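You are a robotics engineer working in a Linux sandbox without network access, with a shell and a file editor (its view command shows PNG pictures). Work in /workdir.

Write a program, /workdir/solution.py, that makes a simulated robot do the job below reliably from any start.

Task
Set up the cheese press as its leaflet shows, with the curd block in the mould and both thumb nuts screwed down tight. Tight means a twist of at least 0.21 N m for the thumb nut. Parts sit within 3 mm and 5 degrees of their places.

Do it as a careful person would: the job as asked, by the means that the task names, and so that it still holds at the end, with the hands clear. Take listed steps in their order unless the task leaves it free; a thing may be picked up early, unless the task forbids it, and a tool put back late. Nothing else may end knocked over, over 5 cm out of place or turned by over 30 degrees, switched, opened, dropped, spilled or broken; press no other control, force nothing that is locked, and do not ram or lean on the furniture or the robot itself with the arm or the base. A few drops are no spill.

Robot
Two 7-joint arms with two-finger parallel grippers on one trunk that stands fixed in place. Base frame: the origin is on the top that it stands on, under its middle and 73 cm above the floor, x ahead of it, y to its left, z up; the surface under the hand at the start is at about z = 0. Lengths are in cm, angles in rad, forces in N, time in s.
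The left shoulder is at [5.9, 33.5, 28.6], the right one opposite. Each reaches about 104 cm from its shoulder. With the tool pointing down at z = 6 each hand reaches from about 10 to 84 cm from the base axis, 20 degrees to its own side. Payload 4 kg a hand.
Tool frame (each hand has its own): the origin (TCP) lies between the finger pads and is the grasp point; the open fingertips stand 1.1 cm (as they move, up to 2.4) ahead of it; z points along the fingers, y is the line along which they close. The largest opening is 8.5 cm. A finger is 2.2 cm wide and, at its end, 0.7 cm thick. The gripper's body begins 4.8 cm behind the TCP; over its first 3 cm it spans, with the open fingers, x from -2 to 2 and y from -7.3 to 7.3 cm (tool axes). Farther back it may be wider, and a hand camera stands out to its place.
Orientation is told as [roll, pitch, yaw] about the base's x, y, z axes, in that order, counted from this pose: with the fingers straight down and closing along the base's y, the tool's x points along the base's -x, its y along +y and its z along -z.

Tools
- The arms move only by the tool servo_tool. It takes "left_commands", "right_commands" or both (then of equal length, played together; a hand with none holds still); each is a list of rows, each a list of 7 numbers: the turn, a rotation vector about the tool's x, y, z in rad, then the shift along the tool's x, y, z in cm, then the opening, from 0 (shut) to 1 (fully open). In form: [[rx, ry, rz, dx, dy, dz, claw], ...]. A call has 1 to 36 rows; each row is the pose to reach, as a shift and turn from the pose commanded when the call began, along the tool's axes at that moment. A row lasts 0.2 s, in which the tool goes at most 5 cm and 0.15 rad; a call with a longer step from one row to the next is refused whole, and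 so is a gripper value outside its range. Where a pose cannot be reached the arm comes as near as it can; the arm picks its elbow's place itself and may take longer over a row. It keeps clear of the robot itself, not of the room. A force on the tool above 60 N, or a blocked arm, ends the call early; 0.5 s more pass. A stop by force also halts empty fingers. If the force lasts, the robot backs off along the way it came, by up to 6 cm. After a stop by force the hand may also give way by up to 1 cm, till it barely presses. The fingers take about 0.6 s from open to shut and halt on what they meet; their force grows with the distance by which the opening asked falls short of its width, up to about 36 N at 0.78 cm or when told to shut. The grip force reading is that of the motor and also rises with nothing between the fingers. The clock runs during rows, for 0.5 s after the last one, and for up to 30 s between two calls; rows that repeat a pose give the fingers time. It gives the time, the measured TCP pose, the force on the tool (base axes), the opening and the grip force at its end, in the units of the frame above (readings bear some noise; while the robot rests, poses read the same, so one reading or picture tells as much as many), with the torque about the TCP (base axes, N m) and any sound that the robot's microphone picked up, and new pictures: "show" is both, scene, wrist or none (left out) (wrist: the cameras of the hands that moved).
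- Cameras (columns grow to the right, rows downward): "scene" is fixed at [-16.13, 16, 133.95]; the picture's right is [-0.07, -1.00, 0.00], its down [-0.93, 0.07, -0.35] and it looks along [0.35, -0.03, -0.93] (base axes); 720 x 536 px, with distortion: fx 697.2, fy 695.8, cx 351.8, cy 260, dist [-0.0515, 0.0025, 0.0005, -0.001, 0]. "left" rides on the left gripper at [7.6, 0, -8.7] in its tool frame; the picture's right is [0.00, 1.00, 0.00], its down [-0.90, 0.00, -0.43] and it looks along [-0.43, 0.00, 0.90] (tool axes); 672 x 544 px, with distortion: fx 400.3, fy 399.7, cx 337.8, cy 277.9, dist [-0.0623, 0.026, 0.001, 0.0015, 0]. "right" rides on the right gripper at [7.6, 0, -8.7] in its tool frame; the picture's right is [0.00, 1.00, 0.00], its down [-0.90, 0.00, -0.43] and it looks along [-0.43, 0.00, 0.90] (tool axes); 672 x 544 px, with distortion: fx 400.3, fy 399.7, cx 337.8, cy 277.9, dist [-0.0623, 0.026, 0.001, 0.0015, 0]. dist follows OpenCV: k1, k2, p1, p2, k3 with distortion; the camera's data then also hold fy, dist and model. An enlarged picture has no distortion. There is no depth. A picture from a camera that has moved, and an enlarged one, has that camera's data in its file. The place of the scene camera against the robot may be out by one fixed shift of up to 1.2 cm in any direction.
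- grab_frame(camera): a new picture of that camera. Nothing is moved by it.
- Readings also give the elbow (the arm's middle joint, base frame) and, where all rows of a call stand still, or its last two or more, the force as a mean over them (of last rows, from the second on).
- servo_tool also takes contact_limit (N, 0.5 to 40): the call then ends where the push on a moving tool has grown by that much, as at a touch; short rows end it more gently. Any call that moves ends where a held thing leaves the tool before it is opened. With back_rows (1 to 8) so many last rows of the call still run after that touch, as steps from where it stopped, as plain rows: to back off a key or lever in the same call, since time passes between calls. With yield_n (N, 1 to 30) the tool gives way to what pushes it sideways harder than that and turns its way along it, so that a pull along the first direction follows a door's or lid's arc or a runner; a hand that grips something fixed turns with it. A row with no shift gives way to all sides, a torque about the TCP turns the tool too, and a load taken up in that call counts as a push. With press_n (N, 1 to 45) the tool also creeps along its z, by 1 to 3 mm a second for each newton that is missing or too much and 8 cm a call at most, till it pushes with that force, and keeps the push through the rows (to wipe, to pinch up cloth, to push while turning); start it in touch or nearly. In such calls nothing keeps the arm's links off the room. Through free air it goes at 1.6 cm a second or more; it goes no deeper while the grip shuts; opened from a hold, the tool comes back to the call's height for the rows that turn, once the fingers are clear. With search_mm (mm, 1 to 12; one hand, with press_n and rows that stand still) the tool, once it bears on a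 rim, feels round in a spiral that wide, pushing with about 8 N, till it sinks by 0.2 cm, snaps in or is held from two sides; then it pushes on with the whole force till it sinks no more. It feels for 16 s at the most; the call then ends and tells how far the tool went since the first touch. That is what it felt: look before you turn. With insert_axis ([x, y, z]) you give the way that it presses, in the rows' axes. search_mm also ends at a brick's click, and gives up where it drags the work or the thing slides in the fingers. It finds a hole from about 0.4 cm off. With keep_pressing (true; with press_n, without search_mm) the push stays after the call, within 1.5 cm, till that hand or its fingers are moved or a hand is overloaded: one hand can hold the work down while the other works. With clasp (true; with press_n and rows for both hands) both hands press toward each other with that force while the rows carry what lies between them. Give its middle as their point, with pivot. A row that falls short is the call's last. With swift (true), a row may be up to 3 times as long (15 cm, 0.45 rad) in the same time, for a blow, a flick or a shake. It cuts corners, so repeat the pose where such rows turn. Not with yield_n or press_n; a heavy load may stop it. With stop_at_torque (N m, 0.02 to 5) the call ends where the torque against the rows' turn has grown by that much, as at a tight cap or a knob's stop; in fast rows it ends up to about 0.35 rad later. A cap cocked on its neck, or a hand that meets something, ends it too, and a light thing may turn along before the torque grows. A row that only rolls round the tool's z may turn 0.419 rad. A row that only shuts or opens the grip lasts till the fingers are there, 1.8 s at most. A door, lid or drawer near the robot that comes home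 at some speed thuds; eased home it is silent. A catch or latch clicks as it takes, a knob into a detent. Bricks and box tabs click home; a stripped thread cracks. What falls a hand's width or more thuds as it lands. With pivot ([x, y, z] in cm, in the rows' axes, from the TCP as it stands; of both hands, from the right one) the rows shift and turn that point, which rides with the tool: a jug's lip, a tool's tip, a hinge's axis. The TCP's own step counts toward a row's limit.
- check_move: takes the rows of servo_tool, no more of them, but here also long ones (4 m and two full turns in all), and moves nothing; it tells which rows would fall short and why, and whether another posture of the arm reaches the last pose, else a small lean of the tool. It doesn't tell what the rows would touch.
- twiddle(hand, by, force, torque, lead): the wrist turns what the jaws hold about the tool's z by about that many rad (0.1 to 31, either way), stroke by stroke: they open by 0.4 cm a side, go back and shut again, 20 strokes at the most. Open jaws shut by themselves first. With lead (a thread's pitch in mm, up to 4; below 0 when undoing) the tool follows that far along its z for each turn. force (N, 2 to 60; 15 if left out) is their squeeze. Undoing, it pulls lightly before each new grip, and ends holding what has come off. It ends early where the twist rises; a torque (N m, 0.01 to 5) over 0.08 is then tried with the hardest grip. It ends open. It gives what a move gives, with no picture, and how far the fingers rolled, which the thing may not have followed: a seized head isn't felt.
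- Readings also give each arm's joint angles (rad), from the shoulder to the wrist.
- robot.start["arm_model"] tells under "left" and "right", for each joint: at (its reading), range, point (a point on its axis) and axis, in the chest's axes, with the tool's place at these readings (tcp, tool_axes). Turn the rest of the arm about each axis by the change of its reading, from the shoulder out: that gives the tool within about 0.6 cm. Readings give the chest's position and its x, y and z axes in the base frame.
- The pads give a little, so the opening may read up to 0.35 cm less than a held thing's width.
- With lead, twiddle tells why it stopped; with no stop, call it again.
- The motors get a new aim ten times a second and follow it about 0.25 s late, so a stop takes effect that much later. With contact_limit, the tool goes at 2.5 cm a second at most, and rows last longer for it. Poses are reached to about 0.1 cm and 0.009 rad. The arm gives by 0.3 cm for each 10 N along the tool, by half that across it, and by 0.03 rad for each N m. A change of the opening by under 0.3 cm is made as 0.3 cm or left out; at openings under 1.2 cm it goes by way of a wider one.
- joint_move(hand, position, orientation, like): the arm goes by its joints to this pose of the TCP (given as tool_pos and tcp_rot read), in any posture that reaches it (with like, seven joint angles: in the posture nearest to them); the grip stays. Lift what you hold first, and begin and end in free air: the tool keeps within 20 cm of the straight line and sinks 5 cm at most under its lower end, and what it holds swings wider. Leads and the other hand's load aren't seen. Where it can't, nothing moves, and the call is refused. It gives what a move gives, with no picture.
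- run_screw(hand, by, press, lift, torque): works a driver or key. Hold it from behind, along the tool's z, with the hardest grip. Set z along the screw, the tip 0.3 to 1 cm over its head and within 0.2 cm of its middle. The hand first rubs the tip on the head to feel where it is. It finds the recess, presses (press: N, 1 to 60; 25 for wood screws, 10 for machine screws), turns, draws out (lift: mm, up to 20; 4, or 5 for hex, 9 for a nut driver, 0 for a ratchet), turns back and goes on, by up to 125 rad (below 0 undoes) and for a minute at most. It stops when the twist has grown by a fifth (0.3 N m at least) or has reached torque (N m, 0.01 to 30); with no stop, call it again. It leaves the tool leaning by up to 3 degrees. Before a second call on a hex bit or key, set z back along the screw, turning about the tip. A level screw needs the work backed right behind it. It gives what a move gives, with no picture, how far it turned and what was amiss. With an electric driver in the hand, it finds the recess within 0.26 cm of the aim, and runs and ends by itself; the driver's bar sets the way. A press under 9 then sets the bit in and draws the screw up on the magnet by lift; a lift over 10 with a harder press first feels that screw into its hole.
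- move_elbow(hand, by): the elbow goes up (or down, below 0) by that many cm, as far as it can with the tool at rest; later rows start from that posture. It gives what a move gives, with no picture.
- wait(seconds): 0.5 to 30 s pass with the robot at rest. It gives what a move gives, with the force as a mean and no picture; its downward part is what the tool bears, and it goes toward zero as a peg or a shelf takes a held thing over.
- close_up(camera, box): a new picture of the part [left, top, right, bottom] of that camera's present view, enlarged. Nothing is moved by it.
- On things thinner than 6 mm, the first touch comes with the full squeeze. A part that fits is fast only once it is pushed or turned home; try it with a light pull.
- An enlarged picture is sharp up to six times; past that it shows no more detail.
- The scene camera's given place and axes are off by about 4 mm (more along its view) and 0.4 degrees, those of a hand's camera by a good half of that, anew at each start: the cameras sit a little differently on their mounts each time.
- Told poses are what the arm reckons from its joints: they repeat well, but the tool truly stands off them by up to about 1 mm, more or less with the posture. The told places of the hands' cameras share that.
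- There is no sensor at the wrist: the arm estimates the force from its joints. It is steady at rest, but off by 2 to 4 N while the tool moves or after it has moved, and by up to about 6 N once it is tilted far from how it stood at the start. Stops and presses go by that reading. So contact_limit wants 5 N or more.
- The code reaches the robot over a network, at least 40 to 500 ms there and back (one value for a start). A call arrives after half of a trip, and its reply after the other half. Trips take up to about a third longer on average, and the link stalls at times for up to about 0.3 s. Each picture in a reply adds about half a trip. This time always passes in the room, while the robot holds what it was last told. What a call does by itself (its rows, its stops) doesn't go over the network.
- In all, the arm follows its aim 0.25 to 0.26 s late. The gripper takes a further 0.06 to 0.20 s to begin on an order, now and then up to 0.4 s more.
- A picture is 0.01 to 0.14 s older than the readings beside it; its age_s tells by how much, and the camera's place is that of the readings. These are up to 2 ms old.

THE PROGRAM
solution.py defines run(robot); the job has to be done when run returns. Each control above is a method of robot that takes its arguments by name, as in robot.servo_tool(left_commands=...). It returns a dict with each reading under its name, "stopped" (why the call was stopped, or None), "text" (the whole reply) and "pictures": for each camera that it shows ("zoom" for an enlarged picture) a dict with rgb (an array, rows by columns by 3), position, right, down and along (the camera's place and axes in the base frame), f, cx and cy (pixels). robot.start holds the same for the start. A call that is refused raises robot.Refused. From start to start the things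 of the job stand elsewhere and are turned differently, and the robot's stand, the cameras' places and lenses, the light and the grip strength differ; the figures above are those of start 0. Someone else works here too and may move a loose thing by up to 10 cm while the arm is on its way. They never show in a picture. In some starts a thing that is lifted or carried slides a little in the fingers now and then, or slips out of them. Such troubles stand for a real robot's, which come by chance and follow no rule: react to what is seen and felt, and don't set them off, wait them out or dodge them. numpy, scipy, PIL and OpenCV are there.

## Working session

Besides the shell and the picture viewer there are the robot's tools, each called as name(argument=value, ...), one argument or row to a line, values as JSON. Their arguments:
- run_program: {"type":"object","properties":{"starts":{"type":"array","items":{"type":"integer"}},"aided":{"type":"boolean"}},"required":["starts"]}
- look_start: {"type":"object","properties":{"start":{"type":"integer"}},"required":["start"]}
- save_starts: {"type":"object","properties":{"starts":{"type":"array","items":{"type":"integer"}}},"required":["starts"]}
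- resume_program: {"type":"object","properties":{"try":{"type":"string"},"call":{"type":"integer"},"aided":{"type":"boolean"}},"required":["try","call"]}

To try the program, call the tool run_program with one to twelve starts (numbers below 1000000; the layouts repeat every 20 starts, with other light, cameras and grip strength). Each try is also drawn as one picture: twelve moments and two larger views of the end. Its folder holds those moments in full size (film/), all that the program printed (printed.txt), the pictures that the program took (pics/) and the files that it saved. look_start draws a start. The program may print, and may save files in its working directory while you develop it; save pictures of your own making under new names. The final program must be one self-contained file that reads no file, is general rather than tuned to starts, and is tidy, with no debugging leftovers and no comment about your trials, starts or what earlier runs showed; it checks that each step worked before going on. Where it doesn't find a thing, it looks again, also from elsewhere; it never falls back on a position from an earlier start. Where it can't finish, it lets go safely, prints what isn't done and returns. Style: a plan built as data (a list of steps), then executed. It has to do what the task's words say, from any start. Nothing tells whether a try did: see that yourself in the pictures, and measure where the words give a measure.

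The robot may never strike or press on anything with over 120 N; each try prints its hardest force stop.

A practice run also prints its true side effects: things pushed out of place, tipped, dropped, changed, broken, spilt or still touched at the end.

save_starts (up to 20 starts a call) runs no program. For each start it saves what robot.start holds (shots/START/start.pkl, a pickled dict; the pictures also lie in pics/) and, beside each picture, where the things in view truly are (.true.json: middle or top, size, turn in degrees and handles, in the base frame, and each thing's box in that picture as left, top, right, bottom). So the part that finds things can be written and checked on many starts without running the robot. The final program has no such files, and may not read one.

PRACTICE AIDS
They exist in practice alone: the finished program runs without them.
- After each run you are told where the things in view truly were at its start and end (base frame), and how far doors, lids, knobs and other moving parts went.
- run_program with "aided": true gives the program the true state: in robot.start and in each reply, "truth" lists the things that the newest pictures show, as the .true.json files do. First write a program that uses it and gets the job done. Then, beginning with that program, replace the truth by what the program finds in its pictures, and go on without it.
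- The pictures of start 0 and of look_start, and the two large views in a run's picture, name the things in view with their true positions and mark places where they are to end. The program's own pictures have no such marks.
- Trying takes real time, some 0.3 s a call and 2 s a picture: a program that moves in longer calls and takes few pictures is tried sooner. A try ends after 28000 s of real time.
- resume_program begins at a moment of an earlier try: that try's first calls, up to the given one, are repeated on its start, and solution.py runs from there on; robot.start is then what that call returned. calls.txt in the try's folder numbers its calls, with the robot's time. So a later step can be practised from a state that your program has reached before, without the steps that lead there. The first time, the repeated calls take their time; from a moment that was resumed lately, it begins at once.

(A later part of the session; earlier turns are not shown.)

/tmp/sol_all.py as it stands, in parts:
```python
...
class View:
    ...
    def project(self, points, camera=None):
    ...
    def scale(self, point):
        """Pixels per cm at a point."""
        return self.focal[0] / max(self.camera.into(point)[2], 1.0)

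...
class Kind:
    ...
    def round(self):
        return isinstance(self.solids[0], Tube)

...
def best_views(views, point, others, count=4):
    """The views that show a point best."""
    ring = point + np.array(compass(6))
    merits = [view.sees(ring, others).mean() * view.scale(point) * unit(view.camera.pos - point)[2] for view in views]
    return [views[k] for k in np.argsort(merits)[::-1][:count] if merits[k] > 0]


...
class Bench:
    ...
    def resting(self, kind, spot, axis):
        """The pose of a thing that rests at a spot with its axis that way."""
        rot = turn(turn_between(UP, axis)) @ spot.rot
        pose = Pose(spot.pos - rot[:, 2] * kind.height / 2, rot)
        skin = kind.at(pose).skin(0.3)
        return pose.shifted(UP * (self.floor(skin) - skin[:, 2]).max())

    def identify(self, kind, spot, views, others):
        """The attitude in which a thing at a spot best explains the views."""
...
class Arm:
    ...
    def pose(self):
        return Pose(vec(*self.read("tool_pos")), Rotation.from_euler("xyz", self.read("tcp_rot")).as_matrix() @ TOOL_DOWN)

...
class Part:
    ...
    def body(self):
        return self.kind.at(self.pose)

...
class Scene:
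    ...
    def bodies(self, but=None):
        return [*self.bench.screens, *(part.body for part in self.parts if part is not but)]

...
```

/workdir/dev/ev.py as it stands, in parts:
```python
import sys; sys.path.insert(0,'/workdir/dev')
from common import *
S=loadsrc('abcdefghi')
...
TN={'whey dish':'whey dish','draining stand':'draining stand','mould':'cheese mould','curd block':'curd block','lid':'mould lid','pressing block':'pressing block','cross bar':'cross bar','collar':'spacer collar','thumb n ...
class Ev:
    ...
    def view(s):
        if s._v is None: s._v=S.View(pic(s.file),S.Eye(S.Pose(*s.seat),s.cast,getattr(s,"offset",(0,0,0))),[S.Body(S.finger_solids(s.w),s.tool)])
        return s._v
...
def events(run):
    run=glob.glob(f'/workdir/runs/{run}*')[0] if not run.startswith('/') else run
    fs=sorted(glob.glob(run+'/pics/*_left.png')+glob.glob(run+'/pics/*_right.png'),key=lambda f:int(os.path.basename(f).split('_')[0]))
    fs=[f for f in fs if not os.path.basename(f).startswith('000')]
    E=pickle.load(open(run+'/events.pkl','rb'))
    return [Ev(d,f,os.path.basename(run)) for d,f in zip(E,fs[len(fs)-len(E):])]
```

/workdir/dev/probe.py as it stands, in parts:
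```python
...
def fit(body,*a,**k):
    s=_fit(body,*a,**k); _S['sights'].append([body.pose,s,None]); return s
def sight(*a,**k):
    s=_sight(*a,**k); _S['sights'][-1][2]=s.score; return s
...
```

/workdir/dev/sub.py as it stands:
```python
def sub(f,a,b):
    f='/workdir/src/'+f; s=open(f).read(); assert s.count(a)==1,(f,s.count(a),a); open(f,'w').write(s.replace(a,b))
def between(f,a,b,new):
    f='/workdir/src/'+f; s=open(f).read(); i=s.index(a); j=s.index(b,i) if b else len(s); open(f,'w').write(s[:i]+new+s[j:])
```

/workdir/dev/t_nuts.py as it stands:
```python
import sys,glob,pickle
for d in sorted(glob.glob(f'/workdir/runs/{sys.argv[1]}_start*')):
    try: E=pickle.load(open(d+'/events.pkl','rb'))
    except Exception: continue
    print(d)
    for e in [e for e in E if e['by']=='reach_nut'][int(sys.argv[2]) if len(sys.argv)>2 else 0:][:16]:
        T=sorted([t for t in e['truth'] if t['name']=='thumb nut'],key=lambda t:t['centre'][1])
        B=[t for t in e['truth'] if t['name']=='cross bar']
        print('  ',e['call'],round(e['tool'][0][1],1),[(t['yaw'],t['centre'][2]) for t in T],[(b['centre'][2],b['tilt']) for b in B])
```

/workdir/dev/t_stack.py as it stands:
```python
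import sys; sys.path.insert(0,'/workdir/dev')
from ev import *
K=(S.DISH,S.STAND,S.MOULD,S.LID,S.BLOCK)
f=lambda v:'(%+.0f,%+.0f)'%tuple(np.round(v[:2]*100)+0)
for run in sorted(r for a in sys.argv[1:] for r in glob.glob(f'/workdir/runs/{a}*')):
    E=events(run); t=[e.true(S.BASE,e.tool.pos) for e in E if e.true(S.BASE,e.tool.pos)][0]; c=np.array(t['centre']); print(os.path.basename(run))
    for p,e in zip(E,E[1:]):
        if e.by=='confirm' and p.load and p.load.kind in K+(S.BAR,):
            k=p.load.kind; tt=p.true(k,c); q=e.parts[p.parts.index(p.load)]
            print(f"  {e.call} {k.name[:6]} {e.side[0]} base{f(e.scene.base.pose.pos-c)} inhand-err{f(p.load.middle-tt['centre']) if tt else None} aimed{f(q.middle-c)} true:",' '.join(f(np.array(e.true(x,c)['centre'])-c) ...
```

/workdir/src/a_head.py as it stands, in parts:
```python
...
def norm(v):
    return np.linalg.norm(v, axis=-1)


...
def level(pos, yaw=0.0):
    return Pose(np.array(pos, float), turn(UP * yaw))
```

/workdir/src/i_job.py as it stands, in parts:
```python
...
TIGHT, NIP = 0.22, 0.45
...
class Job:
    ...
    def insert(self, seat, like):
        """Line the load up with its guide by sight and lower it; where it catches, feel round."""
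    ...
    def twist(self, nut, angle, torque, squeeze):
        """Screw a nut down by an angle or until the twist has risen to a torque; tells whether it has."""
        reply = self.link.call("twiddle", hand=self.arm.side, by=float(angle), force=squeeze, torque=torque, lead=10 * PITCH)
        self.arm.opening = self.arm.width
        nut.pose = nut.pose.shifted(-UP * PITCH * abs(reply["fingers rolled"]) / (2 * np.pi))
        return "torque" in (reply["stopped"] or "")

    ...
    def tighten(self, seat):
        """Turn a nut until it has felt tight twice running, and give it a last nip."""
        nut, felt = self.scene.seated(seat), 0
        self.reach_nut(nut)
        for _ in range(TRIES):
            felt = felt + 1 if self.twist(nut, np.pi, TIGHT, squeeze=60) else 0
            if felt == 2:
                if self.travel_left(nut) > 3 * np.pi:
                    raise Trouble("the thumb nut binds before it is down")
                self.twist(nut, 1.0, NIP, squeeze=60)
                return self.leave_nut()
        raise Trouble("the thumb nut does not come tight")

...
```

```bash
cd /workdir; python dev/rep.py 038; python dev/t_stack.py 038; python dev/t_nuts.py 038 8; grep -B4 -A6 "TROUBLE in take" runs/038_start12/log.txt runs/038_start48/log.txt -h | cut -c1-190
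```

```text
038_start12 406 t1459 | 120:!lid:take lid is not between fingers 157:relay-pressing 163:replan-pressing | tw 3.1 3.1 0.0T 0.0T 1.0 1.0T 0.3T 1.0 0.0T 0.0T 1.0 0.0T 0.0T 1.0
038_start13 403 t1376 |  | tw 3.1 3.1 0.0T 0.0T 0.2T 0.9T 0.0T 1.0 0.0T 0.0T 0.3T 0.0T 0.0T 0.8T
038_start14 379 t1403 | 54:relay-draining | tw 3.1 3.1 0.7T 0.0T 0.5T 3.1 0.0T 0.0T 0.0T 0.0T 0.0T 0.3T 0.0T 0.0T 0.0T
038_start17 428 t1443 | 273:replan-thumb | tw 3.1 3.1 0.7T 0.0T 1.0 3.1 0.0T 0.0T 1.0 0.0T 0.0T 1.0 0.0T 0.0T 1.0
038_start41 374 t1417 |  | tw 3.1 3.1 0.3T 0.0T 0.5T 3.1 0.0T 0.0T 0.4T 0.0T 0.0T 1.0 0.0T 0.0T 0.0T
038_start48 410 t1402 | 125:!lid:take lid is not between fingers | tw 3.1 3.1 0.5T 0.0T 1.0 0.5T 0.3T 1.0 0.0T 0.0T 1.0 0.0T 0.0T 1.0
038_start12
  53 whey d l base(+9,-6) inhand-err(+7,+0) aimed(+10,+0) true: (+0,+0)
  71 draini l base(-3,+1) inhand-err(-1,+2) aimed(-1,+0) true: (+0,+0) (+0,+0)
  89 mould l base(+6,-3) inhand-err(+4,-8) aimed(+4,-4) true: (+0,+0) (+0,+0) (+0,+0)
  157 lid r base(+6,-3) inhand-err(-7,-1) aimed(+10,-7) true: (+0,+0) (+0,+0) (+0,+0) (+10,+0)
  184 pressi r base(+5,-2) inhand-err(+6,+3) aimed(+5,-6) true: (+0,+0) (+0,+0) (+0,+0) (+10,-10) (+10,-10)
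  203 cross  r base(+1,-1) inhand-err(-4,-1) aimed(+2,-7) true: (+0,+0) (+0,+0) (+0,+0) (+10,-10) (+10,-10)
038_start13
  54 whey d l base(+10,-1) inhand-err(+6,-16) aimed(+12,-6) true: (+0,+10)
  74 draini l base(+7,+1) inhand-err(+8,-4) aimed(+11,-2) true: (+0,+10) (+0,+0)
  127 mould l base(+7,+3) inhand-err(-4,+0) aimed(+16,+3) true: (+0,+10) (+0,+0) (+20,+0)
  166 lid l base(+6,+2) inhand-err(+6,-4) aimed(+19,+7) true: (+0,+10) (+0,+0) (+20,+0) (+20,+0)
  187 pressi l base(+7,+2) inhand-err(+7,-2) aimed(+8,+2) true: (+0,+10) (+0,+0) (+20,+0) (+10,+10) (+10,+0)
  206 cross  l base(+2,+3) inhand-err(+1,-4) aimed(+2,-1) true: (+0,+10) (+0,+0) (+20,+0) (+10,+10) (+10,+0)
038_start14
  54 whey d l base(-7,-1) inhand-err(-9,-16) aimed(-5,-2) true: (+10,+10)
  89 draini l base(-4,+0) inhand-err(+3,+1) aimed(+2,+3) true: (+0,+10) (+0,+0)
  109 mould l base(+2,-2) inhand-err(+9,-4) aimed(+3,-2) true: (+0,+10) (+0,+0) (+0,+0)
  148 lid r base(+2,-14) inhand-err(-9,-16) aimed(+4,-8) true: (+0,+10) (+0,+0) (+0,+10) (+10,+10)
  166 pressi r base(+1,-17) inhand-err(-5,-7) aimed(+7,-16) true: (+0,+10) (+0,+0) (+0,+10) (+10,+0) (+10,+0)
  185 cross  r base(-2,-19) inhand-err(+1,-15) aimed(+3,-16) true: (+0,+10) (+0,+0) (+0,+10) (+10,+0) (+10,+0)
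038_start17
  54 whey d l base(+8,-5) inhand-err(+8,+6) aimed(+12,+2) true: (+10,+0)
  74 draini l base(+7,-7) inhand-err(+8,-10) aimed(+7,-7) true: (+10,+0) (+0,+0)
  94 mould l base(+7,-6) inhand-err(+5,-6) aimed(+4,-11) true: (+10,+0) (+0,+0) (-10,+0)
  136 lid l base(+11,-5) inhand-err(+7,-2) aimed(+4,-14) true: (+10,+0) (+0,+0) (-10,+0) (+0,-10)
  154 pressi l base(+8,-5) inhand-err(+15,-12) aimed(+3,-27) true: (+10,+0) (+0,+0) (-10,+0) (+0,-10) (+0,-20)
  173 cross  l base(+4,-1) inhand-err(-3,-8) aimed(+8,+6) true: (+10,+0) (+0,+0) (-10,+0) (+0,-10) (+0,-20)
038_start41
  53 whey d l base(+4,+7) inhand-err(+5,+7) aimed(+6,+1) true: (+0,-10)
  73 draini l base(+2,+7) inhand-err(-3,+6) aimed(-8,+8) true: (+0,-10) (+0,+0)
  93 mould l base(+3,+11) inhand-err(-5,+7) aimed(-1,+8) true: (+0,-10) (+0,+0) (+0,+0)
  135 lid l base(+2,+8) inhand-err(-10,+11) aimed(+6,+7) true: (+0,-10) (+0,+0) (+0,+0) (+10,+0)
  153 pressi l base(+0,+9) inhand-err(+4,+9) aimed(+0,+4) true: (+0,-10) (+0,+0) (+0,+0) (+10,+0) (+0,+0)
  169 cross  l base(-1,+8) inhand-err(+0,-2) aimed(-8,+7) true: (+0,-10) (+0,+0) (+0,+0) (+10,+0) (+0,+0)
038_start48
  54 whey d l base(-1,+11) inhand-err(-3,+12) aimed(+1,+17) true: (+0,+10)
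  72 draini l base(-9,+8) inhand-err(-5,+13) aimed(-10,+9) true: (+0,+10) (+0,+0)
  90 mould l base(-6,+15) inhand-err(-10,+12) aimed(-7,+17) true: (+0,+10) (+0,+0) (+0,+10)
  162 lid r base(+4,+18) inhand-err(+5,+5) aimed(+8,+16) true: (+0,+10) (+0,+0) (+0,+10) (+10,+10)
  180 pressi r base(-2,-21) inhand-err(+9,-24) aimed(-1,-26) true: (+0,+10) (+0,+0) (+0,+10) (+0,+0) (+0,+0)
  199 cross  r base(-7,+17) inhand-err(-9,+16) aimed(-7,+18) true: (+0,+10) (+0,+0) (+0,+10) (+0,+0) (-10,+0)
/workdir/runs/038_start12
   359 21.1 [(105.0, 18.1), (-109.0, 18.1)] [(15.3, 0)]
   375 6.7 [(106.0, 18.1), (-156.0, 17.9)] [(15.2, 1)]
   388 21.2 [(-11.0, 18.0), (-150.0, 17.9)] [(15.2, 0)]
   400 6.8 [(-7.0, 18.0), (-156.0, 17.9)] [(15.2, 0)]
/workdir/runs/038_start13
   360 31.2 [(57.0, 18.1), (71.0, 18.1)] [(15.3, 0)]
   374 16.8 [(59.0, 18.1), (34.0, 17.9)] [(15.2, 1)]
   387 31.2 [(-61.0, 18.0), (38.0, 17.9)] [(15.2, 0)]
   397 16.8 [(-59.0, 18.0), (34.0, 17.9)] [(15.2, 0)]
/workdir/runs/038_start14
   337 16.0 [(117.0, 18.1), (-114.0, 18.1)] [(15.3, 0)]
   349 1.6 [(120.0, 18.1), (-157.0, 17.9)] [(15.2, 1)]
   363 16.0 [(-60.0, 18.0), (-153.0, 17.9)] [(15.2, 0)]
   373 1.7 [(-60.0, 18.0), (-156.0, 17.9)] [(15.2, 0)]
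/workdir/runs/038_start17
   382 31.1 [(134.0, 18.1), (-90.0, 18.1)] [(15.3, 0)]
   398 16.8 [(135.0, 18.1), (-134.0, 17.9)] [(15.2, 1)]
   412 31.2 [(-45.0, 18.0), (-130.0, 17.9)] [(15.2, 0)]
   422 16.8 [(-45.0, 18.0), (-132.0, 17.9)] [(15.2, 0)]
/workdir/runs/038_start41
   329 31.3 [(-43.0, 18.1), (178.0, 18.1)] [(15.3, 0)]
   343 16.8 [(-41.0, 18.1), (154.0, 17.9)] [(15.2, 1)]
   358 31.3 [(135.0, 18.0), (155.0, 17.9)] [(15.2, 0)]
   368 16.9 [(135.0, 18.0), (154.0, 17.9)] [(15.2, 0)]
/workdir/runs/038_start48
   364 21.4 [(-124.0, 18.1), (-142.0, 18.1)] [(15.3, 0)]
   379 7.0 [(-122.0, 18.1), (166.0, 17.9)] [(15.2, 1)]
   392 21.4 [(134.0, 18.0), (167.0, 17.9)] [(15.2, 0)]
   404 7.0 [(135.0, 18.0), (166.0, 17.9)] [(15.2, 0)]
[110 t301]   seated True curd block at [40.4, 13.9, 6.9] tilt 0 err [0.01, -0.08, -0.0] ttilt 0 0.70/69/0.12
[110 t301]  confirm curd block at [40.4, 13.9, 6.9] tilt 0 err [0.01, -0.08, -0.0] ttilt 0 off [-0.11, -0.06, -0.0]
[110 t301] CHOOSE lid right cost 1.3 yaw -135>-135 lean 0>0 to [40.5, 14.0, 9.0] direct
[116 t321]   follow True lid at [38.9, -4.0, 2.4] tilt 0 err [-0.01, -0.03, -0.01] ttilt 0 0.80/161/0.07 0.66/452/0.01 +4
[120 t328] TROUBLE in take the lid is not between the fingers 0.97/61/0.09 0.10/202/0.33
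[121 t330]  hand freed
[130 t350]  BASE again base at [40.5, 14.0, 2.5] tilt 0 err [0.02, -0.03, -7.83] ttilt 0 dyaw -0.0 0.86/1273/0.02 +4
[130 t350]  on press False False lid at [38.9, -4.0, 2.4] tilt 0 err [5.09, -3.53, -0.01] ttilt 0 0.14(0.04)/208/0.04 0.28(0.07)/307/0.60 0.26(0.06)/305/0.65 +2
[139 t371]   follow True lid at [33.8, -0.5, 2.4] tilt 0 err [-0.03, -0.02, -0.01] ttilt 0 0.06/422/0.35 0.06(0.00)/422/0.35 +5
[139 t371]  found again lid at [33.8, -0.5, 2.4] tilt 0 err [-0.03, -0.02, -0.01] ttilt 0
[139 t371] CHOOSE lid right cost 1.4 yaw -90>-120 lean 0>0 to [40.5, 14.0, 9.0] direct
--
[115 t301]   seated True curd block at [40.7, 14.2, 6.9] tilt 0 err [0.07, 0.14, -0.0] ttilt 0 0.56/70/0.01
[115 t301]  confirm curd block at [40.7, 14.2, 6.9] tilt 0 err [0.07, 0.14, -0.0] ttilt 0 off [0.01, -0.0, -0.0]
[115 t301] CHOOSE lid right cost 1.4 yaw -165>-120 lean 0>0 to [40.6, 14.2, 9.0] direct
[121 t320]   follow True lid at [37.4, -1.6, 2.4] tilt 0 err [0.06, -0.02, -0.01] ttilt 0 0.75/159/0.26 0.53/446/0.01 +4
[125 t327] TROUBLE in take the lid is not between the fingers 0.89/56/0.22 0.09/213/0.10
[126 t329]  hand freed
[135 t347]  BASE again base at [40.4, 14.2, 2.5] tilt 0 err [-0.11, 0.16, -7.83] ttilt 0 dyaw -0.0 0.52/1265/0.23 +22
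[135 t347]  on press False False lid at [37.4, -1.6, 2.4] tilt 0 err [-3.24, 5.98, -0.01] ttilt 0 0.14(0.03)/211/0.09 0.27(0.05)/221/0.20 0.27(0.05)/221/0.72 +2
[144 t371]   follow True lid at [40.6, -7.7, 2.4] tilt 0 err [0.0, -0.06, -0.01] ttilt 0 0.06/476/0.13 0.06(0.00)/476/0.13 +9
[144 t371]  found again lid at [40.6, -7.7, 2.4] tilt 0 err [0.0, -0.06, -0.01] ttilt 0
[144 t371] CHOOSE lid right cost 1.5 yaw -135>-120 lean 0>0 to [40.4, 14.2, 9.0] direct
```

```bash
cd /workdir && for f in runs/0*/log.txt; do grep -B2 -A9 "STOP.*left the tool" $f | grep -E "take True|  load|left the tool|found again|on press True" | grep -v TROUBLE | sed "s|^|$(basename $(dirname $f)) |" | cut -c1-130; done | head -70; ls runs | wc -l
```

```text
016_start19 [103 t257]  take True w 5.13 4.5 0.66/157/0.06 +1 j3 -0.524
016_start19 [104 t259]   STOP servo_tool stopped in row 8 (right hand): the held thing left the tool; the commanded pose is now th
018_start19 [46 t142]  take True w 0.39 22.1 0.66/443/0.03 j3 -0.602
018_start19 [47 t144]   STOP servo_tool stopped in row 9 (left hand): the held thing left the tool; the commanded pose is now the 
018_start19 [58 t166]  found again whey dish at [43.9, 21.8, 1.9] tilt 0 err [0.0, -0.05, 0.0] ttilt 0
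018_start19 [67 t184]  take True w 0.28 20.7 0.66/445/0.03 j3 -0.553
018_start19 [70 t190]   load whey dish at [40.6, 3.9, 9.6] tilt 1 err [-0.04, -0.06, -0.08] ttilt 1 0.56/401/0.12 0.67/398/0.15
019_start19 [67 t187]  take True w 7.25 25.0 0.58/565/0.01 j3 -0.712
019_start19 [68 t190]   STOP servo_tool stopped in row 11 (right hand): the held thing left the tool; the commanded pose is now th
019_start19 [79 t211]  found again draining stand at [26.9, 18.2, 2.2] tilt 0 err [-0.0, 0.13, -0.0] ttilt 0
019_start19 [90 t240]  take True w 7.25 24.4 0.62/561/0.03 j3 -0.84
019_start19 [93 t246]   load draining stand at [40.5, 4.0, 11.0] tilt 0 err [0.01, 0.06, -0.03] ttilt 0 0.60/515/0.06 0.58/515/0.0
020_start19 [213 t475]   STOP servo_tool stopped in row 4 (left hand): the held thing left the tool; the commanded pose is now the
020_start19 [223 t496]  found again collar at [31.6, -17.8, 1.6] tilt 0 err [-0.03, -0.0, -0.01] ttilt 0
020_start19 [232 t512]  take True w 2.39 24.4 0.84/73/0.25 +1 j3 -0.709
020_start19 [235 t517]   load collar at [40.4, 11.3, 24.3] tilt 0 err [-0.08, -0.04, -0.05] ttilt 2 0.69/52/0.13 0.52/77/0.55
023_start19 [275 t583]   load collar at [40.5, 11.2, 24.2] tilt 5 err [0.01, 0.09, 0.14] ttilt 1 0.64/51/0.07 0.53/76/0.75
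023_start19 [276 t587]   STOP servo_tool stopped in row 10 (right hand): the held thing left the tool; the commanded pose is now t
023_start19 [296 t629]  found again collar at [27.4, 24.4, 1.6] tilt 0 err [0.01, 0.11, -0.01] ttilt 0
023_start19 [305 t643]   load collar at [27.3, 24.2, 1.6] tilt 0 err [-0.05, 0.04, -0.08] ttilt 0 0.72/57/0.10
023_start19 [306 t644]  take True w 2.37 24.7 0.79/102/0.12 j3 -0.578
024_start1 [45 t135]   STOP servo_tool stopped in row 4 (left hand): the held thing left the tool; the commanded pose is now the  
024_start1 [68 t182]  found again whey dish at [36.0, 45.6, 1.9] tilt 0 err [-0.09, -0.04, 0.0] ttilt 0
024_start1 [77 t200]  take True w 0.32 20.6 0.58/447/0.01 j3 -0.19
024_start1 [80 t206]   load whey dish at [40.3, 24.0, 9.6] tilt 0 err [-0.13, -0.01, -0.04] ttilt 1 0.52/412/0.10 0.42/392/0.32
024_start1 [146 t334]   STOP servo_tool stopped in row 3 (left hand): the held thing left the tool; the commanded pose is now the 
024_start1 [166 t374]  found again curd block at [42.2, -2.9, 3.0] tilt 0 err [-0.19, -0.06, 0.0] ttilt 0
024_start1 [175 t391]  take True w 5.11 3.1 0.75/122/0.20 +2 j3 -0.442
024_start1 [176 t393]   STOP servo_tool stopped in row 5 (left hand): the held thing left the tool; the commanded pose is now the 
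024_start1 [196 t434]  found again curd block at [42.1, -3.1, 3.0] tilt 0 err [-0.16, -0.03, 0.0] ttilt 0
024_start1 [204 t450]  take True w 5.08 2.0 0.79/122/0.21 +2 j3 -0.412
024_start1 [207 t456]   load curd block at [40.4, 23.9, 16.6] tilt 2 err [-0.1, -0.03, 0.06] ttilt 0 0.45/192/0.20 0.56/188/0.17
024_start19 [143 t333]  take True w 3.8 24.5 0.85/48/0.12 +2 j3 -0.637
024_start19 [144 t337]   STOP servo_tool stopped in row 13 (right hand): the held thing left the tool; the commanded pose is now t
024_start19 [165 t382]  found again pressing block at [39.9, -10.3, 3.0] tilt 180 err [0.12, 0.09, -0.0] ttilt 0
026_start11 [273 t643]  take True w 3.2 23.8 0.82/117/0.08 j3 -0.749
026_start11 [274 t645]   STOP servo_tool stopped in row 7 (right hand): the held thing left the tool; the commanded pose is now th
026_start11 [296 t692]  found again thumb nut at [12.2, -13.5, 0.7] tilt 180 err [0.12, -0.13, -0.05] ttilt 180
026_start11 [308 t734]  take True w 3.12 23.9 0.78/192/0.08 j3 -1.105
026_start11 [311 t742]   load thumb nut at [30.5, -12.2, 5.4] tilt 90 err [-0.02, -0.08, -0.13] ttilt 90 0.62/140/0.24 0.63/140/0.
026_start15 [228 t540]   STOP servo_tool stopped in row 5 (left hand): the held thing left the tool; the commanded pose is now the
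026_start15 [253 t600]  found again thumb nut at [24.4, -5.7, 1.7] tilt 0 err [0.23, 0.09, -0.06] ttilt 0
026_start15 [265 t637]  take True w 3.2 28.5 0.79/121/0.06 j3 -0.766
026_start16 [173 t433]  take True w 3.72 26.6 0.63/65/0.21 +1 j3 -0.698
026_start16 [174 t435]   STOP servo_tool stopped in row 8 (left hand): the held thing left the tool; the commanded pose is now the
026_start16 [193 t476]  found again pressing block at [38.3, -4.8, 3.0] tilt 180 err [0.0, -0.12, -0.0] ttilt 0
026_start3 [45 t141]  take True w 0.4 26.0 0.61/441/0.05 j3 -0.552
026_start3 [46 t143]   STOP servo_tool stopped in row 4 (left hand): the held thing left the tool; the commanded pose is now the  
026_start3 [67 t190]  found again whey dish at [50.0, 34.1, 1.9] tilt 0 err [-0.01, -0.11, -0.01] ttilt 0
026_start3 [79 t225]  take True w 0.4 25.4 0.67/436/0.02 j3 -0.332
026_start3 [82 t233]   load whey dish at [40.5, 13.9, 9.5] tilt 0 err [-0.06, -0.07, -0.18] ttilt 1 0.67/401/0.25 0.65/397/0.25 0.
026_start3 [171 t427]  take True w 3.8 29.0 0.60/280/0.01 j3 -0.757
026_start3 [172 t430]   STOP servo_tool stopped in row 13 (right hand): the held thing left the tool; the commanded pose is now th
026_start3 [197 t490]  found again pressing block at [47.4, -1.3, 3.0] tilt 180 err [-0.03, -0.19, 0.0] ttilt 0
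026_start3 [209 t545]  take True w 3.8 28.7 0.58/309/0.04 j3 -1.176
026_start3 [212 t551]   load pressing block at [40.8, -8.4, 5.9] tilt 90 err [0.03, -0.09, 0.11] ttilt 89 0.47/185/0.08 0.47/241/0
026_start3 [367 t919]  take True w 3.2 29.1 0.81/120/0.19 j3 -0.103
026_start3 [368 t922]   STOP servo_tool stopped in row 9 (right hand): the held thing left the tool; the commanded pose is now the
026_start3 [388 t963]  found again thumb nut at [22.8, -11.2, 1.7] tilt 0 err [-0.08, -0.15, -0.05] ttilt 0
026_start3 [399 t994]  take True w 3.16 29.3 0.83/121/0.10 j3 -0.838
026_start3 [400 t996]   STOP servo_tool stopped in row 6 (left hand): the held thing left the tool; the commanded pose is now the 
026_start3 [424 t1054]  found again thumb nut at [25.8, -5.4, 1.7] tilt 0 err [0.1, -0.12, -0.05] ttilt 0
026_start3 [436 t1090]  take True w 3.2 29.1 0.80/120/0.04 j3 -0.716
026_start3 [439 t1096]   load thumb nut at [40.6, 21.1, 24.4] tilt 0 err [0.12, -0.04, -0.02] ttilt 1 0.78/92/0.10 0.34/98/0.25 0.
028_start2 [45 t153]  take True w 0.39 23.1 0.68/432/0.02 j3 -0.583
028_start2 [46 t155]   STOP servo_tool stopped in row 8 (left hand): the held thing left the tool; the commanded pose is now the  
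028_start2 [68 t207]  found again whey dish at [54.4, 33.7, 4.7] tilt 37 err [0.06, 0.0, -0.01] ttilt 37
028_start2 [79 t248]  take True w 0.21 20.2 0.58/385/0.12 j3 -0.344
028_start2 [82 t256]   load whey dish at [40.5, 14.0, 9.6] tilt 0 err [-0.14, 0.02, 0.14] ttilt 1 0.59/431/0.14 0.29/451/0.27 0.21
028_start7 [209 t565]  take True w 3.72 28.8 0.78/278/0.06 j3 -0.449
75
```

```bash
cd /workdir && grep -h "pressing block at" runs/038_start12/log.txt runs/026_start3/log.txt runs/026_start16/log.txt runs/024_start19/log.txt runs/028_start7/log.txt | grep -v survey | cut -c1-150
```

```text
[163 t441]   follow True pressing block at [35.2, -16.3, 3.0] tilt 0 err [0.05, -0.06, 0.0] ttilt 0 0.57/190/0.10 0.57/190/0.10 +90
[169 t467]   follow True pressing block at [35.1, -16.3, 3.0] tilt 0 err [0.04, -0.05, 0.0] ttilt 0 0.71/185/0.02 0.67/545/0.01 +5
[178 t488]   load pressing block at [40.7, 13.9, 17.7] tilt 0 err [0.06, 0.03, -0.01] ttilt 0 0.79/196/0.02 0.79/198/0.48 0.45/232/0.18
[184 t500]   seated True pressing block at [40.6, 13.9, 12.5] tilt 0 err [-0.02, -0.01, 0.0] ttilt 0 0.73/185/0.06
[184 t500]  confirm pressing block at [40.6, 13.9, 12.5] tilt 0 err [-0.02, -0.01, 0.0] ttilt 0 off [0.01, -0.06, 0.0]
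[165 t412]   follow True pressing block at [53.1, -15.1, 3.0] tilt 0 err [-0.09, -0.18, 0.0] ttilt 0 0.66/178/0.12 0.66/178/0.12 +69
[185 t457]  on press False False pressing block at [45.2, 3.2, 5.9] tilt 0 err [-2.2, 4.28, 2.85] ttilt 0 0.19(0.01)/470/0.09 0.30(0.01)/430/1.43 0.26
[197 t490]   follow True pressing block at [47.4, -1.3, 3.0] tilt 180 err [-0.03, -0.19, 0.0] ttilt 0 0.10/729/0.45 0.10(0.01)/729/0.45 +106
[197 t490]  found again pressing block at [47.4, -1.3, 3.0] tilt 180 err [-0.03, -0.19, 0.0] ttilt 0
[203 t531]   follow True pressing block at [47.4, -1.3, 3.0] tilt 180 err [-0.02, -0.2, -0.0] ttilt 0 0.62/190/0.05 0.62/190/0.05 +42
[212 t551]   load pressing block at [40.8, -8.4, 5.9] tilt 90 err [0.03, -0.09, 0.11] ttilt 89 0.47/185/0.08 0.47/241/0.12 0.45/237/0.61
[221 t572]   follow True pressing block at [41.0, -8.0, 2.9] tilt 90 err [-0.09, -0.03, 0.0] ttilt 90 0.54/181/0.43 0.54/181/0.43 +43
[225 t586]   follow True pressing block at [41.0, -8.0, 2.9] tilt 90 err [-0.09, -0.02, -0.0] ttilt 90 0.72/182/0.39 0.59/373/0.39 +21
[240 t621]  on press False False pressing block at [41.0, -8.0, 2.9] tilt 90 err [-0.09, -0.02, -0.0] ttilt 90 0.20(0.01)/471/0.09 0.29(0.01)/435/1.40
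[249 t641]   follow True pressing block at [41.1, -8.1, 2.9] tilt 90 err [-0.05, -0.09, 0.01] ttilt 90 0.61/497/0.18 0.61/497/0.18 +110
[249 t641]  found again pressing block at [41.1, -8.1, 2.9] tilt 90 err [-0.05, -0.09, 0.01] ttilt 90
[252 t662]   follow True pressing block at [41.1, -8.1, 2.9] tilt 90 err [-0.01, -0.15, 0.0] ttilt 90 0.75/188/0.06 0.69/535/0.01 +21
[262 t688]   load pressing block at [40.8, 13.7, 17.7] tilt 0 err [-0.03, -0.04, 0.28] ttilt 1 0.89/181/0.19 0.88/181/0.32 0.27/260/0.06
[269 t702]   seated True pressing block at [41.5, 13.7, 12.5] tilt 0 err [0.36, -0.1, 0.01] ttilt 0 0.82(0.57)/185/0.32
[269 t702]  confirm pressing block at [41.5, 13.7, 12.5] tilt 0 err [0.36, -0.1, 0.01] ttilt 0 off [0.32, -0.01, 0.01]
[167 t416]   follow True pressing block at [38.4, -4.8, 3.0] tilt 0 err [0.03, -0.12, -0.0] ttilt 0 0.58/177/0.06 0.58/177/0.06 +90
[185 t456]  on press False False pressing block at [38.4, -3.3, 3.0] tilt 0 err [0.14, 1.37, 0.0] ttilt 0 0.19(0.01)/465/0.13 0.28(0.01)/433/1.30 0.24
[193 t476]   follow True pressing block at [38.3, -4.8, 3.0] tilt 180 err [0.0, -0.12, -0.0] ttilt 0 0.21/398/0.97 0.21/398/0.97 +98
[193 t476]  found again pressing block at [38.3, -4.8, 3.0] tilt 180 err [0.0, -0.12, -0.0] ttilt 0
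[199 t516]   follow True pressing block at [38.3, -4.8, 3.0] tilt 0 err [0.02, -0.14, -0.0] ttilt 0 0.54/187/0.10 0.54/187/0.10 +82
[205 t538]   follow True pressing block at [38.3, -4.9, 3.0] tilt 0 err [-0.0, -0.15, -0.0] ttilt 0 0.58/177/0.06 0.58/177/0.06 +74
[214 t559]   load pressing block at [40.4, 23.6, 17.6] tilt 0 err [0.15, -0.02, 0.04] ttilt 0 0.74/201/0.12 0.73/202/0.44 0.45/210/0.22
[220 t571]   seated True pressing block at [40.4, 23.6, 12.5] tilt 0 err [0.07, -0.1, 0.0] ttilt 0 0.56/177/0.07
[220 t571]  confirm pressing block at [40.4, 23.6, 12.5] tilt 0 err [0.07, -0.1, 0.0] ttilt 0 off [-0.06, -0.03, 0.0]
[137 t319]   follow True pressing block at [39.1, -22.3, 3.0] tilt 0 err [0.05, 0.06, -0.0] ttilt 0 0.67/181/0.13 0.67/181/0.13 +68
[165 t382]   follow True pressing block at [39.9, -10.3, 3.0] tilt 180 err [0.12, 0.09, -0.0] ttilt 0 0.10/261/0.23 0.10(0.00)/261/0.23 +90
[165 t382]  found again pressing block at [39.9, -10.3, 3.0] tilt 180 err [0.12, 0.09, -0.0] ttilt 0
[172 t429]   follow True pressing block at [39.9, -10.3, 3.0] tilt 0 err [0.13, 0.06, 0.0] ttilt 0 0.58/191/0.15 0.58/191/0.15 +68
[175 t443]   follow True pressing block at [39.9, -10.3, 3.0] tilt 0 err [0.11, 0.06, -0.0] ttilt 0 0.59/179/0.04 0.59/179/0.04 +68
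[184 t464]   load pressing block at [40.8, 4.1, 17.7] tilt 0 err [0.02, 0.04, 0.04] ttilt 0 0.74/220/0.05 0.74/220/0.04
[188 t471]   load pressing block at [40.8, 4.1, 12.5] tilt 0 err [0.01, 0.07, 0.03] ttilt 0 0.72/206/0.04 0.73/206/0.04
[191 t475]   seated True pressing block at [40.8, 4.1, 12.5] tilt 0 err [0.04, 0.08, 0.0] ttilt 0 0.63/178/0.03
[191 t475]  confirm pressing block at [40.8, 4.1, 12.5] tilt 0 err [0.04, 0.08, 0.0] ttilt 0 off [0.01, -0.02, 0.0]
[203 t550]   follow True pressing block at [56.8, -20.4, 1.9] tilt 90 err [-0.02, 0.03, -0.01] ttilt 90 0.88/179/0.09 0.77/434/0.03 +21
[221 t589]  on press False False pressing block at [54.8, -20.0, 3.0] tilt 0 err [-1.39, 0.02, 1.1] ttilt 90 0.19(0.01)/468/0.09 0.30(0.02)/415/1.38 0
[232 t616]   follow True pressing block at [56.1, -20.1, 1.9] tilt 90 err [-0.05, -0.06, 0.0] ttilt 90 0.24/345/0.28 0.24/345/0.28 +106
[232 t616]  found again pressing block at [56.1, -20.1, 1.9] tilt 90 err [-0.05, -0.06, 0.0] ttilt 90
[238 t659]   follow True pressing block at [56.2, -20.1, 1.9] tilt 90 err [-0.05, -0.05, -0.01] ttilt 90 0.84/177/0.01 0.74/496/0.00 +21
[247 t682]   load pressing block at [42.9, -19.3, 5.9] tilt 90 err [0.05, 0.03, -0.07] ttilt 90 0.72/174/0.05 0.66/174/0.48 0.21/210/0.17
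[255 t702]   follow True pressing block at [42.6, -19.2, 2.9] tilt 90 err [-0.04, -0.05, -0.0] ttilt 90 0.74/181/0.22 0.73/181/0.00 +21
[265 t731]   load pressing block at [41.0, 9.4, 17.7] tilt 0 err [0.03, -0.02, -0.02] ttilt 0 0.91/146/0.06 0.30/215/0.14 0.39/300/0.15
[271 t745]   seated False pressing block at [41.3, 9.4, 12.5] tilt 0 err [0.02, 0.05, 0.0] ttilt 0 0.87(0.29)/178/0.16
[281 t773]  on press True True pressing block at [41.4, 9.4, 12.5] tilt 0 err [0.06, 0.01, 0.0] ttilt 0 0.69/465/0.11 0.72/465/0.37 0.72/465/0.95 +1
[281 t773]  found again pressing block at [41.4, 9.4, 12.5] tilt 0 err [0.06, 0.01, 0.0] ttilt 0
```

```bash
cd /workdir && python - <<'EOF'
import sys; sys.path.insert(0,'/workdir/dev')
from sub import *
sub('i_job.py',"self.twist(nut, 1.0, NIP, squeeze=60)","self.twist(nut, np.pi, NIP, squeeze=60)")
EOF
cat dev/ev.py; cat > dev/t_flip.py <<'EOF'
import sys; sys.path.insert(0,'/workdir/dev')
from ev import *
import numpy as np
for run,lo,hi in (('026_start3',186,204),('026_start16',186,200),('024_start19',155,173)):
    E=[e for e in events('/workdir/runs/'+run) if lo<=e.call<=hi]
    print(run,[(e.call,e.by) for e in E])
    t=[t for e in E for t in e.truth if t['name']=='pressing block'][-1]
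    sc=E[-1].scene; part=[p for p in sc.parts if p.kind is S.BLOCK][0]; others=sc.bodies(but=part)
    for views in ([e.view for e in E[:-1]],[e.view for e in E],[E[-1].view]):
        spot=S.level(t['centre']); V=S.best_views(views,spot.pos,others)
        out=[]
        for axis in (S.UP,-S.UP):
            s=S.sight(S.BLOCK,sc.bench.resting(S.BLOCK,spot,axis),V,others); f=S.fit(s.body,V,others,S.FLAT,0.3)
            out.append(f'{s.score:.2f}({f.score:.2f})/{s.extent} ev {s.evidence:.0f}')
        r=sc.bench.identify(S.BLOCK,spot,views,others)
        print('  ',len(V),out,'-> tilt',round(np.degrees(r.body.pose.tilt)))
EOF
python dev/t_flip.py
```

```text
import sys; sys.path.insert(0,'/workdir/dev')
from common import *
S=loadsrc('abcdefghi')
KN={k.name:k for k in (S.BASE,*S.GRIPS)}
TN={'whey dish':'whey dish','draining stand':'draining stand','mould':'cheese mould','curd block':'curd block','lid':'mould lid','pressing block':'pressing block','cross bar':'cross bar','collar':'spacer collar','thumb nut':'thumb nut','base':'cheese press base'}
class Ev:
    def __init__(s,d,f,run):
        s.__dict__.update(d); s.file=f; s.run=run; P=lambda t:S.Pose(*t)
        s.tool=P(d['tool']); s.parts=[S.Part(KN[n],P(p),[],seat or None) for n,p,seat in d['parts']]
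        s.scene=S.Scene(S.Bench(S.BOARD.at(P(d['board']))),s.parts[0].pose); s.scene.parts=s.parts; s.scene.base=s.parts[0]
        if s.load is not None: s.load=s.parts[s.load]; s.in_hand=P(s.in_hand); s.load.pose=s.tool@s.in_hand
        s._v=None
    @property
    def view(s):
        if s._v is None: s._v=S.View(pic(s.file),S.Eye(S.Pose(*s.seat),s.cast,getattr(s,"offset",(0,0,0))),[S.Body(S.finger_solids(s.w),s.tool)])
        return s._v
    def true(s,kind,near):
        T=[t for t in s.truth if t['name']==TN[kind.name] and 'tilt' in t]
        return min(T,key=lambda t:S.norm(near-t['centre'])) if T else None
def events(run):
    run=glob.glob(f'/workdir/runs/{run}*')[0] if not run.startswith('/') else run
    fs=sorted(glob.glob(run+'/pics/*_left.png')+glob.glob(run+'/pics/*_right.png'),key=lambda f:int(os.path.basename(f).split('_')[0]))
    fs=[f for f in fs if not os.path.basename(f).startswith('000')]
    E=pickle.load(open(run+'/events.pkl','rb'))
    return [Ev(d,f,os.path.basename(run)) for d,f in zip(E,fs[len(fs)-len(E):])]
026_start3 [(191, 'look_over'), (194, 'look_over'), (197, 'look_over'), (203, 'take')]
   3 ['0.55(0.55)/355 ev 106', '0.62(0.62)/347 ev 129'] -> tilt 0
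   4 ['0.55(0.55)/537 ev 159', '0.62(0.62)/537 ev 198'] -> tilt 180
   1 ['0.75(0.75)/182 ev 91', '0.61(0.61)/190 ev 68'] -> tilt 0
026_start16 [(188, 'look_over'), (191, 'look_over'), (193, 'look_over'), (199, 'take')]
   3 ['0.51(0.50)/348 ev 90', '0.64(0.64)/349 ev 135'] -> tilt 180
   4 ['0.57(0.57)/528 ev 169', '0.54(0.53)/532 ev 152'] -> tilt 0
   1 ['0.69(0.69)/180 ev 80', '0.55(0.54)/187 ev 55'] -> tilt 0
024_start19 [(155, 'look_over'), (160, 'look_over'), (162, 'look_over'), (165, 'look_over'), (172, 'take')]
   3 ['0.46(0.46)/347 ev 74', '0.56(0.57)/343 ev 108'] -> tilt 180
   4 ['0.55(0.55)/528 ev 159', '0.47(0.46)/534 ev 116'] -> tilt 0
   1 ['0.69(0.68)/181 ev 79', '0.57(0.58)/191 ev 61'] -> tilt 0
```

```bash
cd /workdir && cat dev/common.py | sed -n 1,40p; cat > dev/t_flip2.py <<'EOF'
import sys; sys.path.insert(0,'/workdir/dev')
from ev import *
import numpy as np, cv2
tiles=[]
for run,calls in (('026_start3',(191,194,197,203,221,225,249,252)),('028_start7',(203,226,229,232,238,255)),('026_start16',(188,191,193,199))):
    for e in events('/workdir/runs/'+run):
        if e.call in calls:
            t=[t for t in e.truth if t['name']=='pressing block']
            if not t: continue
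            c=np.array(t[0]['centre']); p=e.view.project(c[None])[0]; r=int(3.6*e.view.scale(c))
            im=cv2.imread(e.file); M=np.float32([[1,0,r-p[0]],[0,1,r-p[1]]]); tile=cv2.resize(cv2.warpAffine(im,M,(2*r,2*r)),(240,240),interpolation=cv2.INTER_CUBIC)
            cv2.putText(tile,f"{run[4:]} {e.call} t{t[0]['tilt']}",(2,14),0,.45,(0,255,255),1); tiles.append(tile)
while len(tiles)%6: tiles.append(0*tiles[0])
cv2.imwrite('/tmp/flip.png',np.vstack([np.hstack(tiles[i:i+6]) for i in range(0,len(tiles),6)]))
EOF
python dev/t_flip2.py
```

```text
import sys,json,glob,os,pickle,numpy as np,cv2
from PIL import Image
def loadsrc(names=None):
    g={}
    import types
    m=types.ModuleType('sol'); sys.modules['sol']=m
    src=''.join(open(f).read() for f in sorted(glob.glob('/workdir/src/*.py')) if names is None or os.path.basename(f)[0] in names)
    open('/tmp/sol_all.py','w').write(src)
    exec(compile(src,'/tmp/sol_all.py','exec'),m.__dict__); return m
def pic(path):
    path=path.replace('.png','')
    d=json.load(open(path+'.json')); d['rgb']=np.array(Image.open(path+'.png').convert('RGB')); return d
def overlay(view,bodies,others=(),k=1,col=(255,0,0),img=None,sp=None):
    im=cv2.resize(np.clip(view.image,0,255).astype(np.uint8),None,fx=k,fy=k,interpolation=cv2.INTER_CUBIC) if img is None else img
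    for b in bodies:
        p,t=b.outline(view.camera.pos,sp or 6/view.scale(b.pose.pos)/k)
        if not len(p): continue
        p=p[view.sees(p,others)]
        for u in view.project(p): cv2.circle(im,(int(round(((u[0]+.5)*k-.5)*16)),int(round(((u[1]+.5)*k-.5)*16))),14,col,-1,cv2.LINE_AA,4)
    return im
def sheet(ims,out,cols,w,rot=False):
    ims=[cv2.resize(i,(w,int(w*i.shape[0]/i.shape[1])),interpolation=cv2.INTER_AREA) for i in ims]
    h=max(i.shape[0] for i in ims); M=np.zeros((h*((len(ims)+cols-1)//cols),w*cols,3),np.uint8)
    for k,i in enumerate(ims):
        if rot: i=i[::-1,::-1]
        M[k//cols*h:k//cols*h+i.shape[0],k%cols*w:k%cols*w+w]=i
    Image.fromarray(M).save(out)
```

View /tmp/flip.png

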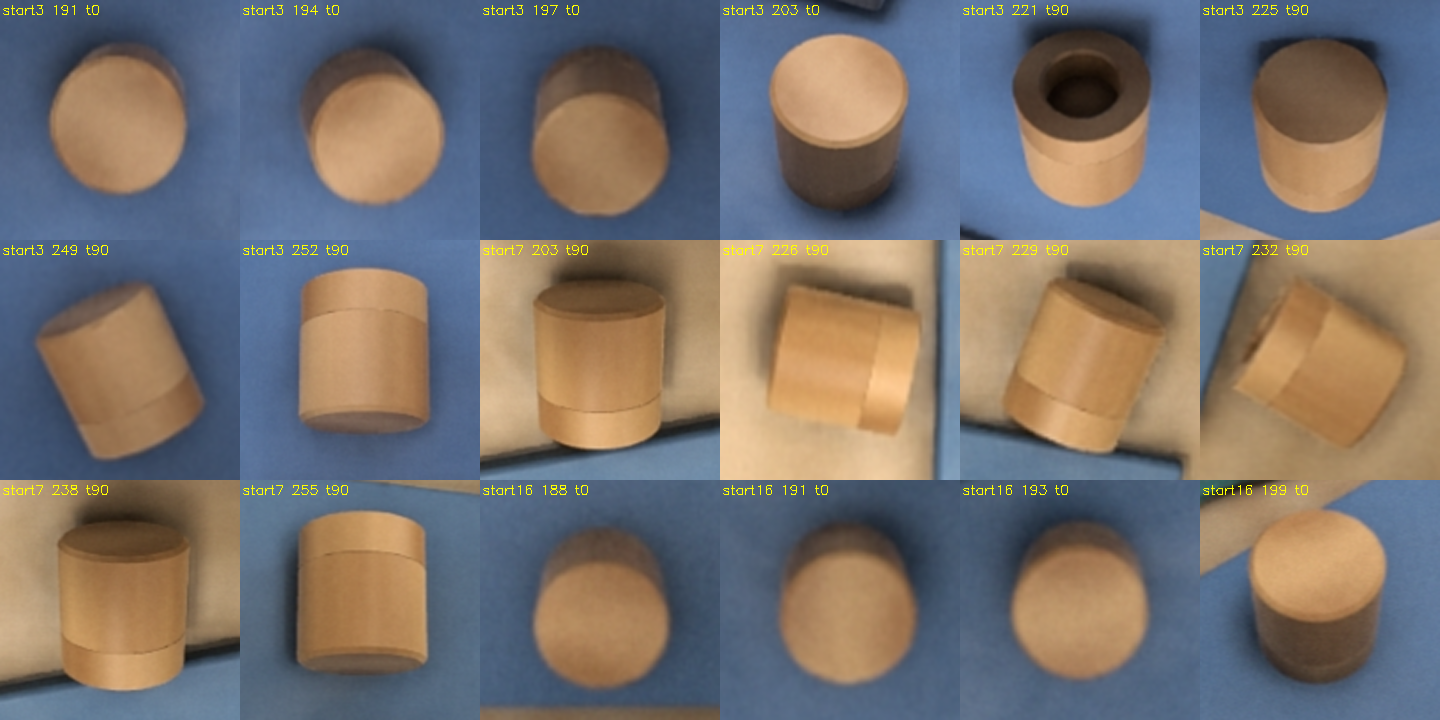

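```bash
cd /workdir && cat > dev/t_flip.py <<'EOF'
import sys; sys.path.insert(0,'/workdir/dev')
from ev import *
import numpy as np
for run in sorted(glob.glob('/workdir/runs/0[23]*_start*')):
    if not os.path.exists(run+'/events.pkl'): continue
    try: E=events(run)
    except Exception as x: continue
    for e in E:
        if e.by not in ('look_over','take') or e.load: continue
        for kind in (S.NUT,S.BLOCK):
            for t in [t for t in e.truth if t['name']==TN[kind.name] and t.get('tilt',0)>170]:
                sc=e.scene; part=min([p for p in sc.parts if p.kind is kind],key=lambda p:S.norm(p.middle-t['centre'])); others=sc.bodies(but=part)
                spot=S.level(t['centre']); out=[]
                for axis in (S.UP,-S.UP):
                    s=S.sight(kind,sc.bench.resting(kind,spot,axis),[e.view],others); out.append(f'{s.score:.2f}/{s.extent}')
                print(os.path.basename(run),e.call,e.by,kind.name,out)
EOF
python dev/t_flip.py
```

```text
026_start11 279 look_over thumb nut ['0.00/0', '0.00/0']
026_start11 282 look_over thumb nut ['0.00/0', '0.00/0']
026_start11 285 look_over thumb nut ['0.79/28', '0.78/51']
026_start11 290 look_over thumb nut ['0.23/60', '0.27/81']
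026_start11 293 look_over thumb nut ['0.63/57', '0.80/79']
026_start11 296 look_over thumb nut ['0.72/64', '0.89/86']
026_start11 302 take thumb nut ['0.63/79', '0.78/120']
026_start11 306 take thumb nut ['0.43/128', '0.78/192']
```

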